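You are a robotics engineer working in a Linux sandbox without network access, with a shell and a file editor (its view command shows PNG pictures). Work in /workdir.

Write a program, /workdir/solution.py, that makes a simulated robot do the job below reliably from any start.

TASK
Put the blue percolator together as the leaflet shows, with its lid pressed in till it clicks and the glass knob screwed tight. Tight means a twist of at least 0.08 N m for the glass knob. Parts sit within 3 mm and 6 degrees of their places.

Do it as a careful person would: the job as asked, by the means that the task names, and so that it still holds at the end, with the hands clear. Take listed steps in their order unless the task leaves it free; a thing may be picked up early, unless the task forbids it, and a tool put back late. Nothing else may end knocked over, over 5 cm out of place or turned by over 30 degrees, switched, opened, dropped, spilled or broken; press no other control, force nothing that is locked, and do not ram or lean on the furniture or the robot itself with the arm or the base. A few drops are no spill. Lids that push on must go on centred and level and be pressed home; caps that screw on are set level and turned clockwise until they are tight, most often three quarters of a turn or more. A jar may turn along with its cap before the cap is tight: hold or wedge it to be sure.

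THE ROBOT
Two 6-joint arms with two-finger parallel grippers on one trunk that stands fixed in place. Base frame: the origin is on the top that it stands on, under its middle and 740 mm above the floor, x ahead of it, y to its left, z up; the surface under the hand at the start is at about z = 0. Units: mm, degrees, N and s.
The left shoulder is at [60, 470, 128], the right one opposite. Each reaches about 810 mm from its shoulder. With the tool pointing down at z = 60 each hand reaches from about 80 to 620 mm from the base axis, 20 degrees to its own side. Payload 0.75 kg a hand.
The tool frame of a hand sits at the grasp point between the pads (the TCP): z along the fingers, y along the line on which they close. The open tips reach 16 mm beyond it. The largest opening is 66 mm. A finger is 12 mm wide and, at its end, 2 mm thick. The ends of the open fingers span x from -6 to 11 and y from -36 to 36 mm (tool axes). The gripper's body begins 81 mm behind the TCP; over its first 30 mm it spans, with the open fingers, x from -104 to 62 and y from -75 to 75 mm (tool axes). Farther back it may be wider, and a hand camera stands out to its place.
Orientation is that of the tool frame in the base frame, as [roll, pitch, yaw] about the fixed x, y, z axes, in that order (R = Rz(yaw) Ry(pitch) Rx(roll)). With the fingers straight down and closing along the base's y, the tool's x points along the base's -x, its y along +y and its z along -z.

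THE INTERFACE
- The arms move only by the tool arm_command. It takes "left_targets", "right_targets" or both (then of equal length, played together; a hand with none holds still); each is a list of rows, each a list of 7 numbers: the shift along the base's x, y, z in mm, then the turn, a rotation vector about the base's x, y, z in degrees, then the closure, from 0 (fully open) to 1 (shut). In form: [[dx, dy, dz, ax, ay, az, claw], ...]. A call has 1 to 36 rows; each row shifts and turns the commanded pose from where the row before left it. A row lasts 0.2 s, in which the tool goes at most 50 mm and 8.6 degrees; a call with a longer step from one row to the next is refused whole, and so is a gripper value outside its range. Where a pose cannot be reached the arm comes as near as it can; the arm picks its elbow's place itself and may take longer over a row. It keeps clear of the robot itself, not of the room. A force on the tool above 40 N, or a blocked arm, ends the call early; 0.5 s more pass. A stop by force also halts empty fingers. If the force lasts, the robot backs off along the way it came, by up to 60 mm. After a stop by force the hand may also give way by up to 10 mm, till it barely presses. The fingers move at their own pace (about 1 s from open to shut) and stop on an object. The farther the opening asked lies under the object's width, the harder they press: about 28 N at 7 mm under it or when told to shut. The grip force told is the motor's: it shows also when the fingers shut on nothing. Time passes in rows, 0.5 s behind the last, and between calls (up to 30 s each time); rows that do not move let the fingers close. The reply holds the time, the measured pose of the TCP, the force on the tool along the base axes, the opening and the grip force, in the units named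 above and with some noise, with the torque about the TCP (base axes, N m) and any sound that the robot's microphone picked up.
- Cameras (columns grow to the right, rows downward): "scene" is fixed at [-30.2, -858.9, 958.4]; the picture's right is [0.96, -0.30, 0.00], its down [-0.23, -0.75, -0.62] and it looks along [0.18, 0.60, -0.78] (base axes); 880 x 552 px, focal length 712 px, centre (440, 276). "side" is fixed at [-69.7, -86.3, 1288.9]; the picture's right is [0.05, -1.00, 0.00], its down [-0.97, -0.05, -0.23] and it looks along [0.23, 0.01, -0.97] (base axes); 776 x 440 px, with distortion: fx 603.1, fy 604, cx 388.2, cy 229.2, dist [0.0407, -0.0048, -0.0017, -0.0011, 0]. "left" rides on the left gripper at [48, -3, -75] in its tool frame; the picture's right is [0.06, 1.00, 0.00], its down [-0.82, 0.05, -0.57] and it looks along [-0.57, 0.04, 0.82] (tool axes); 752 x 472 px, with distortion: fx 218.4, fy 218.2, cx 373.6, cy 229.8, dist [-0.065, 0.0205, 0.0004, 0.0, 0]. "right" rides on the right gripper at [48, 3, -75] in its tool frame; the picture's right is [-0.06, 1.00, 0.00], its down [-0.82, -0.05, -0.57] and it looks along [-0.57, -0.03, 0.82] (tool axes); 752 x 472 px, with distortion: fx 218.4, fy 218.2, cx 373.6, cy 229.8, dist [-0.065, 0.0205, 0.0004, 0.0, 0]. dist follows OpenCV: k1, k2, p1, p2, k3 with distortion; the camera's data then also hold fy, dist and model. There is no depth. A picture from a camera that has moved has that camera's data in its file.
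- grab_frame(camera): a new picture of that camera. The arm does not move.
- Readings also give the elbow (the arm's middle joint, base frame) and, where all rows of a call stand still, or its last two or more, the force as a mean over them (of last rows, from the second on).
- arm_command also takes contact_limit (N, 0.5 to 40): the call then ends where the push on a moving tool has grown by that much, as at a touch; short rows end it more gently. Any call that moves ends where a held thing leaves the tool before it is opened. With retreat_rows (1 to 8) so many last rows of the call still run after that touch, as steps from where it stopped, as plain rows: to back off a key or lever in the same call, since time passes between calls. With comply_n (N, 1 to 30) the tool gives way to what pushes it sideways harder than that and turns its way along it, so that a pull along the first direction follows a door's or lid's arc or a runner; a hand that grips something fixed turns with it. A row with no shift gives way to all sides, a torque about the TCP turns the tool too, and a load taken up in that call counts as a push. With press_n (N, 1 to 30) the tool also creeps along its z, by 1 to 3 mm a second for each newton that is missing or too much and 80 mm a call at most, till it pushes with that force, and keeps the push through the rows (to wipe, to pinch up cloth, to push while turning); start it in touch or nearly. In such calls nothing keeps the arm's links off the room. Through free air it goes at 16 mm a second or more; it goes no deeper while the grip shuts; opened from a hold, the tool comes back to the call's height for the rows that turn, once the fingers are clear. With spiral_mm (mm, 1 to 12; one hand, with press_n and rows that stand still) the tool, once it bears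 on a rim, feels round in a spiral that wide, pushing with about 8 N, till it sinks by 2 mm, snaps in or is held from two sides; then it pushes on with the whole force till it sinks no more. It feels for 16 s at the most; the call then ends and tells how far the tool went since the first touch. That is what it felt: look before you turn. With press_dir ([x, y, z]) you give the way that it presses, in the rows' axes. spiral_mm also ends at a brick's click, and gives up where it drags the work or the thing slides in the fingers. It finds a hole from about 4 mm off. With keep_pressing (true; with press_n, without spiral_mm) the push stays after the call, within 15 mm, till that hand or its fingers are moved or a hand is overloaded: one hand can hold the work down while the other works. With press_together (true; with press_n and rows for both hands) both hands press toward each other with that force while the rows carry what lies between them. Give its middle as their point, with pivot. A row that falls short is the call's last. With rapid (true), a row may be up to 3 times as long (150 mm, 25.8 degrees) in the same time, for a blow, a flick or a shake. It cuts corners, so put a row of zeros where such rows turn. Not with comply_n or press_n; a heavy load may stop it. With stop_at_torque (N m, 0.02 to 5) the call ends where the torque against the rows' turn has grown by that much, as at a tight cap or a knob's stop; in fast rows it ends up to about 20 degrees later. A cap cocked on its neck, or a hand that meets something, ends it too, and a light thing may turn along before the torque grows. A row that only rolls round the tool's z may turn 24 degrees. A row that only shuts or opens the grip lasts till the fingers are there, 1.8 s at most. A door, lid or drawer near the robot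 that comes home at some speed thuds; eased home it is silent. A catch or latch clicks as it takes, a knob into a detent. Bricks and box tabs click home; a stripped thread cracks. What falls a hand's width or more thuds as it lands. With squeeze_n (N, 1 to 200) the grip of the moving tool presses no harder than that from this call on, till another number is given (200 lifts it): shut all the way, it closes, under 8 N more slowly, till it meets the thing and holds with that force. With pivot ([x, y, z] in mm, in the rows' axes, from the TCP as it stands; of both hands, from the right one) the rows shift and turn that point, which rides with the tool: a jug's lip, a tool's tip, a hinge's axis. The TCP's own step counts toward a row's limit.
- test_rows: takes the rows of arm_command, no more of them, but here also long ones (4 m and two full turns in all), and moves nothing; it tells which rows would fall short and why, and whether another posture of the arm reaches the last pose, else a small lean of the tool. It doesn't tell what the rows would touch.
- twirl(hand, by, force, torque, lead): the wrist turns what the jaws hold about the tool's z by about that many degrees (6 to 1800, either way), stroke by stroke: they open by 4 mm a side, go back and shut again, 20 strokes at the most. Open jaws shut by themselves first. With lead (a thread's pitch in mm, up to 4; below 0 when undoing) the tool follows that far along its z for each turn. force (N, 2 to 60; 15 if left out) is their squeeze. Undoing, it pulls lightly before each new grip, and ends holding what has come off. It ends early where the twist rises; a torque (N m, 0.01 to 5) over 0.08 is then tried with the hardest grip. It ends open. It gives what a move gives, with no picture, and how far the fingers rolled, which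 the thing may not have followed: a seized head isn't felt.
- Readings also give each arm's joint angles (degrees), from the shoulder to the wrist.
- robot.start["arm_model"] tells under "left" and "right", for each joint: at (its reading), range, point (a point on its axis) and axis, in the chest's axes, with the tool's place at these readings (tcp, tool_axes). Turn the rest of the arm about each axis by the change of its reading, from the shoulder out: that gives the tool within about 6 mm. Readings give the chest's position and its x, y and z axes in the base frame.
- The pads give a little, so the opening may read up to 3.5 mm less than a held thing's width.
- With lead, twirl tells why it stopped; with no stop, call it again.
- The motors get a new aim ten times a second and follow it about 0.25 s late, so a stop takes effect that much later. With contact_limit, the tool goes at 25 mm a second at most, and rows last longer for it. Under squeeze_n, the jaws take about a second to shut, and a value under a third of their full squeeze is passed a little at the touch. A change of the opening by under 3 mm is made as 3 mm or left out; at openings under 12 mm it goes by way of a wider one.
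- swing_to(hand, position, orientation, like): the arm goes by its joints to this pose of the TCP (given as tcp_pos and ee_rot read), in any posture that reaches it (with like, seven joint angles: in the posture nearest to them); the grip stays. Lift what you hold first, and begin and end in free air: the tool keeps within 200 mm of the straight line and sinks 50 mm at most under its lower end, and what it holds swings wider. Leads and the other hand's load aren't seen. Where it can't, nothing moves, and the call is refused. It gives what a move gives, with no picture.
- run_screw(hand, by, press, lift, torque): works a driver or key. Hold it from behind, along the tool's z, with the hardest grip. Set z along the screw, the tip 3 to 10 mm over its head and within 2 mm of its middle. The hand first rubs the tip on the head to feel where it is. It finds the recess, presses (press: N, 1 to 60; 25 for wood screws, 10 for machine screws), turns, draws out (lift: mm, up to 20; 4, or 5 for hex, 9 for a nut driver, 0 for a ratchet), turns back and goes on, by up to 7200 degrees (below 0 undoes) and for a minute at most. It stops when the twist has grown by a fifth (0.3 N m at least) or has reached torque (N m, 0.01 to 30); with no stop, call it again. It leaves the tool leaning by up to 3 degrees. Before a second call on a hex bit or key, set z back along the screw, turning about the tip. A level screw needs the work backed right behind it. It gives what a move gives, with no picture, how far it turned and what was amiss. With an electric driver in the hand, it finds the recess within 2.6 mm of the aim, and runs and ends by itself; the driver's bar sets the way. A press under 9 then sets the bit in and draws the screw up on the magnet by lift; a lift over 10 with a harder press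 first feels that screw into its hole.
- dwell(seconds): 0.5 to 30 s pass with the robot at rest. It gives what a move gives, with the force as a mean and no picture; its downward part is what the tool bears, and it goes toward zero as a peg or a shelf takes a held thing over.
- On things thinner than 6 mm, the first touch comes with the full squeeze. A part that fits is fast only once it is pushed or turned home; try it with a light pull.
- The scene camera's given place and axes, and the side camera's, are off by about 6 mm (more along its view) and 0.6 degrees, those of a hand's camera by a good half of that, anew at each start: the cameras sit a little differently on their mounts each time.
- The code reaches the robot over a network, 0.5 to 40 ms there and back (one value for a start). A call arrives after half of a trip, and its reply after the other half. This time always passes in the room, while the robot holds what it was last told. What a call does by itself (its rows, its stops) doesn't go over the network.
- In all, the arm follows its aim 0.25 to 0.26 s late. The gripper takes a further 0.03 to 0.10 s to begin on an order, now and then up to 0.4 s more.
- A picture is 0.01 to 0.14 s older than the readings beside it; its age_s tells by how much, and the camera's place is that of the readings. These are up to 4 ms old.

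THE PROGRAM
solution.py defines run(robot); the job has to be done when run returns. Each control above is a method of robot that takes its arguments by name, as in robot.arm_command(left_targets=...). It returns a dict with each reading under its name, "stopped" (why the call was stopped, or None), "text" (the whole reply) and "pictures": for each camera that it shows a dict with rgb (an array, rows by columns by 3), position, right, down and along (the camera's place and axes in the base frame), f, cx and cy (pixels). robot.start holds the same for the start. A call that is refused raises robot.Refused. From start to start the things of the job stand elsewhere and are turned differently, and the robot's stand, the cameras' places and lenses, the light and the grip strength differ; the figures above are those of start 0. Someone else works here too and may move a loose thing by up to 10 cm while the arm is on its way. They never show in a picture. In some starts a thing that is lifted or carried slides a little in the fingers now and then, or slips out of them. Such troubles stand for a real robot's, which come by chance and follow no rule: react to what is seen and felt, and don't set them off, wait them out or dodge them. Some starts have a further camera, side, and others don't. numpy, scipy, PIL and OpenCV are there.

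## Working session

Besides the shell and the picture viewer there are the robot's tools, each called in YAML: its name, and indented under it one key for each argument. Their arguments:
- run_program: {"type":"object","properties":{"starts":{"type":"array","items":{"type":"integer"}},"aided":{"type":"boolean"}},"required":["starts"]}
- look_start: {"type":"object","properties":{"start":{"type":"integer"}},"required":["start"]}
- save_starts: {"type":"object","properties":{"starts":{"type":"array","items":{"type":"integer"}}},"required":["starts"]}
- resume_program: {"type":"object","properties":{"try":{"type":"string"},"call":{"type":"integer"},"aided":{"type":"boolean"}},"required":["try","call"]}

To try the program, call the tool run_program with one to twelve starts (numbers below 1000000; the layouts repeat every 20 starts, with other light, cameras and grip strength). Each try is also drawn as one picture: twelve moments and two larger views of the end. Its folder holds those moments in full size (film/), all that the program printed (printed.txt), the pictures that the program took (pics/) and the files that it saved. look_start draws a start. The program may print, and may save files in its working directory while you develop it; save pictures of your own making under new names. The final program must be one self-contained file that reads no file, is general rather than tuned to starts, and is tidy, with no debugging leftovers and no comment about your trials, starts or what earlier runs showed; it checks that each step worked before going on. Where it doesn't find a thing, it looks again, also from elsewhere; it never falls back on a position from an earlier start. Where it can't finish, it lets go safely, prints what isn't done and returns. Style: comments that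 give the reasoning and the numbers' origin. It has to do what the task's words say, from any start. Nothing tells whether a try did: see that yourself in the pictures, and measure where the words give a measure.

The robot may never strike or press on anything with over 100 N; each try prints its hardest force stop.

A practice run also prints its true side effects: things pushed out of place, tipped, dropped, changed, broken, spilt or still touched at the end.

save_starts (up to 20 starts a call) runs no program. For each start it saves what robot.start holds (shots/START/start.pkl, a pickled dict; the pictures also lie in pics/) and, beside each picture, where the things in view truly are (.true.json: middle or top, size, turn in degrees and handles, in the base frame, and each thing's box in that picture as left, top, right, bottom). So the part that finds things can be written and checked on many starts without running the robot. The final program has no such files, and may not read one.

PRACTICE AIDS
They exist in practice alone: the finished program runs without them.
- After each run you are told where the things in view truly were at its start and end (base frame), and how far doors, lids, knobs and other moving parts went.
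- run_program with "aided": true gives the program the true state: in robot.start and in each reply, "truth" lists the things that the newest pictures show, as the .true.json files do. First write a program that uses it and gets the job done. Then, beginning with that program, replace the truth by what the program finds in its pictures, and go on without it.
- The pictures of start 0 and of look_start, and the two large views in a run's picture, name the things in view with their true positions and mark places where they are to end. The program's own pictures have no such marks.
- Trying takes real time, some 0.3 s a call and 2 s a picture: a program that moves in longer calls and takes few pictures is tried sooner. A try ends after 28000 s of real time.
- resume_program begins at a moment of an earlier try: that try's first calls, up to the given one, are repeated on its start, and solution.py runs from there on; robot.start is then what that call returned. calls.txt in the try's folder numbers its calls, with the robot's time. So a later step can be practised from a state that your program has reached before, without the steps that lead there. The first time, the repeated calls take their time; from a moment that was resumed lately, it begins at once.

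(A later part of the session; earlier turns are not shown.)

run_program:
  starts: [254,255,256,257,258,259,260,261,262,263,264,265]
  aided: true

```text
start 254: the program ran to its end; ended at 600 s after 572 calls; force stops 0; side effects: none; picture: runs/051_start254/film.png
truly, at the start (base frame, mm): percolator pot middle [152.0, -171.0, 68.0], turned 29.0 degrees; pump stem middle [373.0, -63.0, 68.0], turned 31.0 degrees; percolator basket middle [324.0, 51.0, 23.0], turned -136.0 degrees; spreader plate middle [374.0, 192.0, 9.0], turned 9.0 degrees; percolator lid middle [262.0, -418.0, 14.0], turned 58.0 degrees; glass knob middle [210.0, -569.0, 15.0], turned 176.0 degrees; leaflet middle [563.0, -414.0, 133.0], turned -84.0 degrees
truly, at the end (base frame, mm): percolator pot middle [152.0, -173.0, 68.0], turned 28.0 degrees; pump stem middle [150.0, -174.0, 72.0], turned 154.0 degrees; percolator basket middle [150.0, -174.0, 98.0], turned 6.0 degrees; spreader plate middle [151.0, -174.0, 125.0], turned -15.0 degrees; percolator lid middle [150.0, -174.0, 143.0], turned 117.0 degrees; glass knob middle [150.0, -174.0, 165.0], turned 80.0 degrees; leaflet middle [563.0, -414.0, 133.0], turned -84.0 degrees
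125 Setback: the right arm stopped: stopped in row 3 (right hand): the held thing left the tool.
255 Setback: the plate isn't where it was.
572 The percolator is put together.
calls 572 t 599.9 real 1023

start 255: the program ran to its end; ended at 511 s after 521 calls; force stops 0; side effects: none; picture: runs/051_start255/film.png
truly, at the start (base frame, mm): percolator pot middle [227.0, -233.0, 68.0], turned -175.0 degrees; pump stem middle [301.0, -35.0, 68.0], turned 130.0 degrees; percolator basket middle [319.0, 390.0, 23.0], turned -130.0 degrees; spreader plate middle [266.0, 64.0, 9.0], turned -168.0 degrees; percolator lid middle [311.0, -442.0, 14.0], turned 171.0 degrees; glass knob middle [177.0, -407.0, 15.0], turned -121.0 degrees; leaflet middle [532.0, -471.0, 133.0], turned -92.0 degrees
truly, at the end (base frame, mm): percolator pot middle [226.0, -234.0, 68.0], turned -176.0 degrees; pump stem middle [227.0, -233.0, 72.0], turned 125.0 degrees; percolator basket middle [228.0, -233.0, 98.0], turned 154.0 degrees; spreader plate middle [228.0, -234.0, 125.0], turned 171.0 degrees; percolator lid middle [228.0, -234.0, 143.0], turned -143.0 degrees; glass knob middle [228.0, -234.0, 165.0], turned 69.0 degrees; leaflet middle [532.0, -471.0, 133.0], turned -92.0 degrees
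521 The percolator is put together.
calls 521 t 511.1 real 935

start 256: the program ran to its end; ended at 593 s after 614 calls; force stops 0; side effects: none; picture: runs/051_start256/film.png
truly, at the start (base frame, mm): percolator pot middle [293.0, -146.0, 68.0], turned -171.0 degrees; pump stem middle [265.0, 138.0, 68.0], turned -26.0 degrees; percolator basket middle [198.0, 20.0, 23.0], turned 175.0 degrees; spreader plate middle [340.0, 236.0, 9.0], turned 79.0 degrees; percolator lid middle [308.0, -310.0, 14.0], turned -93.0 degrees; glass knob middle [216.0, -429.0, 15.0], turned -46.0 degrees; leaflet middle [574.0, -455.0, 133.0], turned -102.0 degrees
truly, at the end (base frame, mm): percolator pot middle [295.0, -146.0, 68.0], turned -175.0 degrees; pump stem middle [296.0, -146.0, 72.0], turned -84.0 degrees; percolator basket middle [297.0, -146.0, 98.0], turned 152.0 degrees; spreader plate middle [297.0, -146.0, 125.0], turned 22.0 degrees; percolator lid middle [296.0, -146.0, 143.0], turned -64.0 degrees; glass knob middle [296.0, -146.0, 165.0], turned 136.0 degrees; leaflet middle [574.0, -455.0, 133.0], turned -102.0 degrees
614 The percolator is put together.
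calls 614 t 592.8 real 1035

start 257: the program ran to its end; ended at 466 s after 463 calls; force stops 0; side effects: none; picture: runs/051_start257/film.png
truly, at the start (base frame, mm): percolator pot middle [241.0, -15.0, 68.0], turned -73.0 degrees; pump stem middle [418.0, 225.0, 68.0], turned -64.0 degrees; percolator basket middle [289.0, 308.0, 23.0], turned 160.0 degrees; spreader plate middle [312.0, 197.0, 9.0], turned -142.0 degrees; percolator lid middle [270.0, -218.0, 14.0], turned -100.0 degrees; glass knob middle [267.0, -498.0, 15.0], turned 139.0 degrees; leaflet middle [604.0, -270.0, 133.0], turned -105.0 degrees
truly, at the end (base frame, mm): percolator pot middle [246.0, -18.0, 68.0], turned -77.0 degrees; pump stem middle [246.0, -17.0, 72.0], turned -105.0 degrees; percolator basket middle [246.0, -16.0, 98.0], turned 16.0 degrees; spreader plate middle [246.0, -16.0, 125.0], turned 102.0 degrees; percolator lid middle [246.0, -17.0, 143.0], turned -138.0 degrees; glass knob middle [246.0, -17.0, 165.0], turned -2.0 degrees; leaflet middle [604.0, -270.0, 133.0], turned -105.0 degrees
463 The percolator is put together.
calls 463 t 466.3 real 885

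start 258: the program ran to its end; ended at 567 s after 604 calls; force stops 0; side effects: none; picture: runs/051_start258/film.png
truly, at the start (base frame, mm): percolator pot middle [262.0, -173.0, 68.0], turned -160.0 degrees; pump stem middle [46.0, -147.0, 68.0], turned 34.0 degrees; percolator basket middle [319.0, 152.0, 23.0], turned -104.0 degrees; spreader plate middle [288.0, 11.0, 9.0], turned -167.0 degrees; percolator lid middle [221.0, -568.0, 14.0], turned -99.0 degrees; glass knob middle [149.0, -349.0, 15.0], turned 87.0 degrees; leaflet middle [540.0, -425.0, 133.0], turned -80.0 degrees
truly, at the end (base frame, mm): percolator pot middle [263.0, -171.0, 68.0], turned -161.0 degrees; pump stem middle [265.0, -171.0, 72.0], turned 2.0 degrees; percolator basket middle [265.0, -170.0, 98.0], turned -158.0 degrees; spreader plate middle [266.0, -171.0, 125.0], turned -176.0 degrees; percolator lid middle [265.0, -171.0, 143.0], turned -12.0 degrees; glass knob middle [265.0, -171.0, 165.0], turned -139.0 degrees; leaflet middle [540.0, -425.0, 133.0], turned -80.0 degrees
604 The percolator is put together.
calls 604 t 566.5 real 996

start 259: the program ran to its end; ended at 639 s after 659 calls; force stops 0; side effects: none; picture: runs/051_start259/film.png
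truly, at the start (base frame, mm): percolator pot middle [250.0, -69.0, 68.0], turned 128.0 degrees; pump stem middle [76.0, 284.0, 68.0], turned 67.0 degrees; percolator basket middle [138.0, 118.0, 23.0], turned -91.0 degrees; spreader plate middle [244.0, 175.0, 9.0], turned -101.0 degrees; percolator lid middle [368.0, -348.0, 14.0], turned -40.0 degrees; glass knob middle [78.0, -337.0, 15.0], turned 132.0 degrees; leaflet middle [583.0, -351.0, 133.0], turned -82.0 degrees
truly, at the end (base frame, mm): percolator pot middle [252.0, -70.0, 68.0], turned 126.0 degrees; pump stem middle [252.0, -72.0, 72.0], turned 45.0 degrees; percolator basket middle [253.0, -72.0, 98.0], turned -114.0 degrees; spreader plate middle [253.0, -71.0, 125.0], turned 116.0 degrees; percolator lid middle [253.0, -71.0, 143.0], turned -7.0 degrees; glass knob middle [253.0, -71.0, 165.0], turned -113.0 degrees; leaflet middle [583.0, -351.0, 133.0], turned -82.0 degrees
309 Setback: the plate sat askew.
310 Setback: the left arm stopped: out of reach.
345 Setback: the left hand doesn't get to its place.
659 The percolator is put together.
calls 659 t 639.1 real 1158

start 260: the program ran to its end; ended at 575 s after 559 calls; force stops 0; side effects: none; picture: runs/051_start260/film.png
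truly, at the start (base frame, mm): percolator pot middle [270.0, -100.0, 68.0], turned 17.0 degrees; pump stem middle [85.0, -50.0, 68.0], turned 91.0 degrees; percolator basket middle [4.0, 141.0, 23.0], turned -179.0 degrees; spreader plate middle [118.0, 247.0, 9.0], turned -97.0 degrees; percolator lid middle [179.0, -320.0, 14.0], turned 18.0 degrees; glass knob middle [232.0, -505.0, 15.0], turned 30.0 degrees; leaflet middle [453.0, -439.0, 133.0], turned -71.0 degrees
truly, at the end (base frame, mm): percolator pot middle [271.0, -102.0, 68.0], turned 13.0 degrees; pump stem middle [269.0, -102.0, 72.0], turned 63.0 degrees; percolator basket middle [269.0, -103.0, 98.0], turned 58.0 degrees; spreader plate middle [269.0, -102.0, 125.0], turned -126.0 degrees; percolator lid middle [269.0, -102.0, 143.0], turned 20.0 degrees; glass knob middle [269.0, -102.0, 165.0], turned -115.0 degrees; leaflet middle [453.0, -439.0, 133.0], turned -71.0 degrees
166 Setback: the basket isn't where it was.
559 The percolator is put together.
calls 559 t 574.8 real 1014

start 261: the program ran to its end; ended at 660 s after 632 calls; force stops 0; side effects: none; picture: runs/051_start261/film.png
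truly, at the start (base frame, mm): percolator pot middle [218.0, 18.0, 68.0], turned -13.0 degrees; pump stem middle [310.0, 141.0, 68.0], turned 179.0 degrees; percolator basket middle [-4.0, 146.0, 23.0], turned 174.0 degrees; spreader plate middle [431.0, 187.0, 9.0], turned 47.0 degrees; percolator lid middle [47.0, -140.0, 14.0], turned -171.0 degrees; glass knob middle [191.0, -487.0, 15.0], turned 156.0 degrees; leaflet middle [398.0, -383.0, 133.0], turned -91.0 degrees
truly, at the end (base frame, mm): percolator pot middle [218.0, 18.0, 68.0], turned -14.0 degrees; pump stem middle [216.0, 17.0, 72.0], turned 156.0 degrees; percolator basket middle [217.0, 17.0, 98.0], turned 177.0 degrees; spreader plate middle [216.0, 17.0, 125.0], turned -30.0 degrees; percolator lid middle [216.0, 18.0, 143.0], turned 57.0 degrees; glass knob middle [216.0, 18.0, 165.0], turned 25.0 degrees; leaflet middle [398.0, -383.0, 133.0], turned -91.0 degrees
137 Setback: the left arm stopped: stopped in row 1 (left hand): the held thing left the tool.
632 The percolator is put together.
calls 632 t 660.0 real 1103

start 262: the program ran to its end; ended at 446 s after 439 calls; force stops 0; side effects: none; picture: runs/051_start262/film.png
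truly, at the start (base frame, mm): percolator pot middle [243.0, 73.0, 68.0], turned -130.0 degrees; pump stem middle [323.0, 421.0, 68.0], turned -153.0 degrees; percolator basket middle [135.0, 313.0, 23.0], turned -32.0 degrees; spreader plate middle [335.0, 255.0, 9.0], turned -148.0 degrees; percolator lid middle [218.0, -280.0, 14.0], turned -125.0 degrees; glass knob middle [321.0, -417.0, 15.0], turned 124.0 degrees
truly, at the end (base frame, mm): percolator pot middle [245.0, 71.0, 68.0], turned -144.0 degrees; pump stem middle [247.0, 72.0, 72.0], turned 140.0 degrees; percolator basket middle [247.0, 71.0, 98.0], turned -46.0 degrees; spreader plate middle [247.0, 71.0, 125.0], turned 162.0 degrees; percolator lid middle [247.0, 72.0, 143.0], turned 2.0 degrees; glass knob middle [247.0, 72.0, 169.0], turned 51.0 degrees; leaflet middle [490.0, -453.0, 133.0], turned -93.0 degrees
179 Setback: the plate isn't where it was.
439 Not done: the knob got tight early, so it may be cocked.
calls 439 t 445.7 real 849

start 263: the program ran to its end; ended at 524 s after 529 calls; force stops 0; side effects: none; picture: runs/051_start263/film.png
truly, at the start (base frame, mm): percolator pot middle [257.0, 195.0, 68.0], turned 82.0 degrees; pump stem middle [147.0, -22.0, 68.0], turned -53.0 degrees; percolator basket middle [33.0, 180.0, 23.0], turned 169.0 degrees; spreader plate middle [-84.0, 251.0, 9.0], turned -83.0 degrees; percolator lid middle [217.0, -137.0, 14.0], turned 98.0 degrees; glass knob middle [86.0, -115.0, 15.0], turned 124.0 degrees; leaflet middle [469.0, -252.0, 133.0], turned -80.0 degrees
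truly, at the end (base frame, mm): percolator pot middle [257.0, 195.0, 68.0], turned 80.0 degrees; pump stem middle [257.0, 193.0, 72.0], turned -31.0 degrees; percolator basket middle [257.0, 193.0, 98.0], turned -153.0 degrees; spreader plate middle [257.0, 194.0, 125.0], turned -16.0 degrees; percolator lid middle [256.0, 193.0, 143.0], turned 114.0 degrees; glass knob middle [256.0, 193.0, 165.0], turned -47.0 degrees; leaflet middle [469.0, -252.0, 133.0], turned -80.0 degrees
529 The percolator is put together.
calls 529 t 524.3 real 934

start 264: the program ran to its end; ended at 883 s after 844 calls; force stops 0; side effects: none; picture: runs/051_start264/film.png
truly, at the start (base frame, mm): percolator pot middle [205.0, -159.0, 68.0], turned 16.0 degrees; pump stem middle [375.0, -122.0, 68.0], turned 6.0 degrees; percolator basket middle [285.0, 358.0, 23.0], turned -92.0 degrees; spreader plate middle [491.0, 231.0, 9.0], turned -21.0 degrees; percolator lid middle [332.0, -397.0, 14.0], turned 104.0 degrees; glass knob middle [200.0, -427.0, 15.0], turned 48.0 degrees; leaflet middle [596.0, -386.0, 133.0], turned -101.0 degrees
truly, at the end (base frame, mm): percolator pot middle [206.0, -159.0, 68.0], turned 11.0 degrees; pump stem middle [204.0, -159.0, 72.0], turned 16.0 degrees; percolator basket middle [205.0, -158.0, 98.0], turned -175.0 degrees; spreader plate middle [205.0, -159.0, 125.0], turned -61.0 degrees; percolator lid middle [204.0, -159.0, 143.0], turned 145.0 degrees; glass knob middle [204.0, -159.0, 165.0], turned 171.0 degrees; leaflet middle [596.0, -386.0, 133.0], turned -101.0 degrees
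213 Setback: the right arm stopped: stopped in row 8 (right hand): the held thing left the tool.
547 Setback: the right arm stopped: stopped in row 3 (right hand): the held thing left the tool.
844 The percolator is put together.
calls 844 t 883.1 real 1378

start 265: the program ran to its end; ended at 576 s after 564 calls; force stops 0; side effects: none; picture: runs/051_start265/film.png
truly, at the start (base frame, mm): percolator pot middle [217.0, -224.0, 68.0], turned -23.0 degrees; pump stem middle [210.0, -53.0, 68.0], turned 167.0 degrees; percolator basket middle [117.0, 188.0, 23.0], turned -128.0 degrees; spreader plate middle [470.0, 175.0, 9.0], turned -34.0 degrees; percolator lid middle [357.0, -664.0, 14.0], turned -23.0 degrees; glass knob middle [325.0, -439.0, 15.0], turned -7.0 degrees; leaflet middle [614.0, -342.0, 133.0], turned -101.0 degrees
truly, at the end (base frame, mm): percolator pot middle [218.0, -222.0, 68.0], turned -27.0 degrees; pump stem middle [217.0, -221.0, 72.0], turned 153.0 degrees; percolator basket middle [217.0, -221.0, 98.0], turned -133.0 degrees; spreader plate middle [217.0, -221.0, 125.0], turned -69.0 degrees; percolator lid middle [217.0, -221.0, 143.0], turned 63.0 degrees; glass knob middle [217.0, -221.0, 165.0], turned -173.0 degrees; leaflet middle [614.0, -342.0, 133.0], turned -101.0 degrees
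233 Setback: the plate isn't where it was.
564 The percolator is put together.
calls 564 t 576.4 real 991
```

```bash
cd /workdir; sed -n '/add knob/,$p' runs/051_start262/log.txt | cut -c1-220 | tail -42
```

```text
 326 add knob
 326 pick knob ('right', array([ 12., 261.,  24.,  74.,   0.,   0.,   0.]), 'Grip', array([350.,   0.,   0.]))
 331   look knob 0.71/52/s1 
 334   look knob 0.73/52/s2 
 337   approach 3 calls [ 0.2  0.3 -0.8] drag 4.9
 342   lower True 5 calls [ 0.3 -1.2 -0.6] F 3.6 drag 4.4
 344   lower True 2 calls [ 0.9 -0.1 -0.3] F 5.4 drag 4.5
 346   look knob 0.69/60/s3 
 346   review believed 1.22 lean 0 az 99 | best 1.27 lean 0 az 0  {knob [321.0, -417.0] t0 y124 z0.0}
 351   look knob 0.66/39/s3 | hand [ 5.4 -0.4 24.2] lean [-3.   0.8] gap 32.0 {knob [321.0, -418.0] t1 y125 z35.0}
 351 put_down right knob [350.   0.   0.]
 351   setting (array([350.,   0.,   0.]), -31.67546873810921, 0) [ 58. 552.  24. -90.   1.  -3.  -0.]
 355   look knob 0.81/38/s5 | hand [ 4.8 -0.2 24.1] lean [-0.6  0.8] gap 32.0 {knob [352.0, 3.0] t3 y6 z29.0}
 359   approach 4 calls [ 0.1  1.5 -0.7] drag 4.2
 368   lower False 9 calls [ -1.2  -1.3 -11.4] F 8.2 drag 3.6
 374   look knob 0.79/52/s0 
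 374 pick knob ('left', array([-58., 556.,  24.,  30.,   0.,   0.,  -0.]), 'Grip', None)
 380   look knob 0.80/53/s2 ~pot 0.53/23/s5 
 383   look knob 0.77/51/s2 ~pot 0.58/14/s1 
 390   approach 7 calls [ 0.5 -0.4 -0. ] drag 3.9
 395   lower True 5 calls [ 0.5 -0.5 -0.3] F 2.8 drag 4.0
 398   lower True 3 calls [ 0.7 -0.5  2.3] F 3.4 drag 3.6
 400   look knob 0.82/60/s2 
 400   review believed 1.24 lean 0 az 156 | best 1.28 lean 0 az 0  {knob [354.0, 4.0] t0 y6 z0.0}
 405   look knob 0.82/37/s1 | hand [ 2.3  0.2 19.5] lean [ 0.7 -0.4] gap 32.3 {knob [355.0, 3.0] t0 y6 z35.0}
 405 fit left knob 84.19689109074851
 410   look knob 0.74/37/s0 lid 0.66/146/s6 | hand [ 2.1  0.1 19.8] lean [ 1.  -0.5] gap 32.3 {knob [272.0, 92.0] t2 y119 z185.0}
 416   approach 5 calls [ 0.5 -0.4 -0.9] drag 3.9
 418   look knob 0.67/37/s1 lid 0.80/68/s14 | hand [ 2.3  0.2 20. ] lean [ 0.2 -0.7] gap 32.3 {knob [243.0, 72.0] t2 y119 z166.0}
 420   approach 2 calls [ 0.1  0.3 -0.6] drag 3.7
 423   lower True 3 calls [0.1 0.1 0.2] F 2.6 drag 3.6
 424   lower False 1 calls [ 0.1  0.5 -6.9] F 8.4 drag 3.6
 424 screw
 433   twist True 
        tq 3 13 9 4 4 18 21 16 18 
        Fz 4 4 5 3 2 4 3 3 2 
        z  177.0 176.8 176.8 176.7 176.7 176.9 176.9 176.9 176.9 gap 32.3
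 434     {knob [247.0, 72.0] t0 y51 z154.0} {lid [247.0, 72.0] t0 y2 z129.0} {pot [245.0, 71.0] t0 y-144 z0.0}
 439 PRINT Not done: the knob got tight early, so it may be cocked.
```

```bash
cd /workdir && awk '$1>=262 && $1<=400' runs/051_start259/log.txt | cut -c1-230 | head -60
```

```text
 263   approach 5 calls [-0.4 -0.1 -0.2] drag 5.4
 269   lower True 6 calls [ 0.2 -0.2  0.5] F 4.5 drag 4.8
 271   lower True 2 calls [ 0.5 -0.9 -0.3] F 2.8 drag 4.4
 281   lower False 10 calls [-0.2  0.1 -5.8] F 9.2 drag 4.0
 281 leave left plate
 286   look plate 0.79/51/s14 basket 0.50/110/s2 stem 0.60/54/s4 pot 0.89/129/s1 knob 0.69/63/s0 
 293   approach 7 calls [0.5 0.5 1. ] drag 4.2
 295   lower True 2 calls [ 0.6  0.9 -0.5] F 4.1 drag 4.0
 304   lower False 9 calls [-0.4 -0.  -2.1] F 9.6 drag 3.8
 307   look ~plate 0.71/98/s27 plate 0.72/104/s12 basket 0.47/94/s4 stem 0.50/52/s4 pot 0.88/121/s9 knob 0.69/64/s0 
 309 PRINT Setback: the plate sat askew.
 309 recover
 310    !! None left hand out of reach, approached as far as the arm can: row 2 (row 2: the arm is stretched; short by 5.0 mm and 0.0 degrees)
 310 PRINT Setback: the left arm stopped: out of reach.
 310 recover
 310 fit left plate -189.76269307219863
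 315   look plate 0.63/96/s5 basket 0.72/114/s1 stem 0.48/80/s2 pot 0.84/77/s1 knob 0.61/41/s1 | hand [ 4.6 -0.3 27.2] lean [6.4 1. ] gap 18.3 {plate [206.0, -59.0] t2 y133 z164.0}
 345 PRINT Setback: the left hand doesn't get to its place.
 345 recover
 348 fit left plate -204.8338960326314
 353   look plate 0.60/96/s1 basket 0.77/110/s1 stem 0.45/80/s1 pot 0.87/75/s0 knob 0.63/62/s1 | hand [ 4.9 -0.2 26.9] lean [6.5 0.7] gap 18.3 {plate [209.0, -49.0] t1 y119 z168.0}
 383   approach 29 calls [ 1.2 -3.   3.3] drag 4.6
 385   look plate 0.72/96/s0 pot 0.90/108/s1 knob 0.71/64/s0 | hand [ 5.  -0.2 26.6] lean [6.4 0.7] gap 18.3 {plate [250.0, -67.0] t1 y118 z148.0}
 389   approach 4 calls [ 0.3 -0.  -1.3] drag 4.2
 392   lower True 3 calls [ 0.7 -0.8  2. ] F 3.6 drag 4.5
 395   lower True 3 calls [0.1 0.3 0.6] F 5.2 drag 4.3
```

```bash
cd /workdir && wc -l src/*.py && cat build.sh
```

```text
   291 src/a_base.py
   330 src/b_vision.py
   146 src/c_arm.py
   372 src/d_plan.py
   367 src/e_find.py
   577 src/f_job.py
  2083 total
#!/bin/sh
# build.sh            -> final program;  build.sh FILE -> with dev hooks and an experiment
cd /workdir
if [ -z "$1" ]; then cat src/*.py > solution.py; else cat src/*.py dev/hooks.py "$@" > solution.py; fi
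python3 -m py_compile solution.py && wc -l solution.py
```

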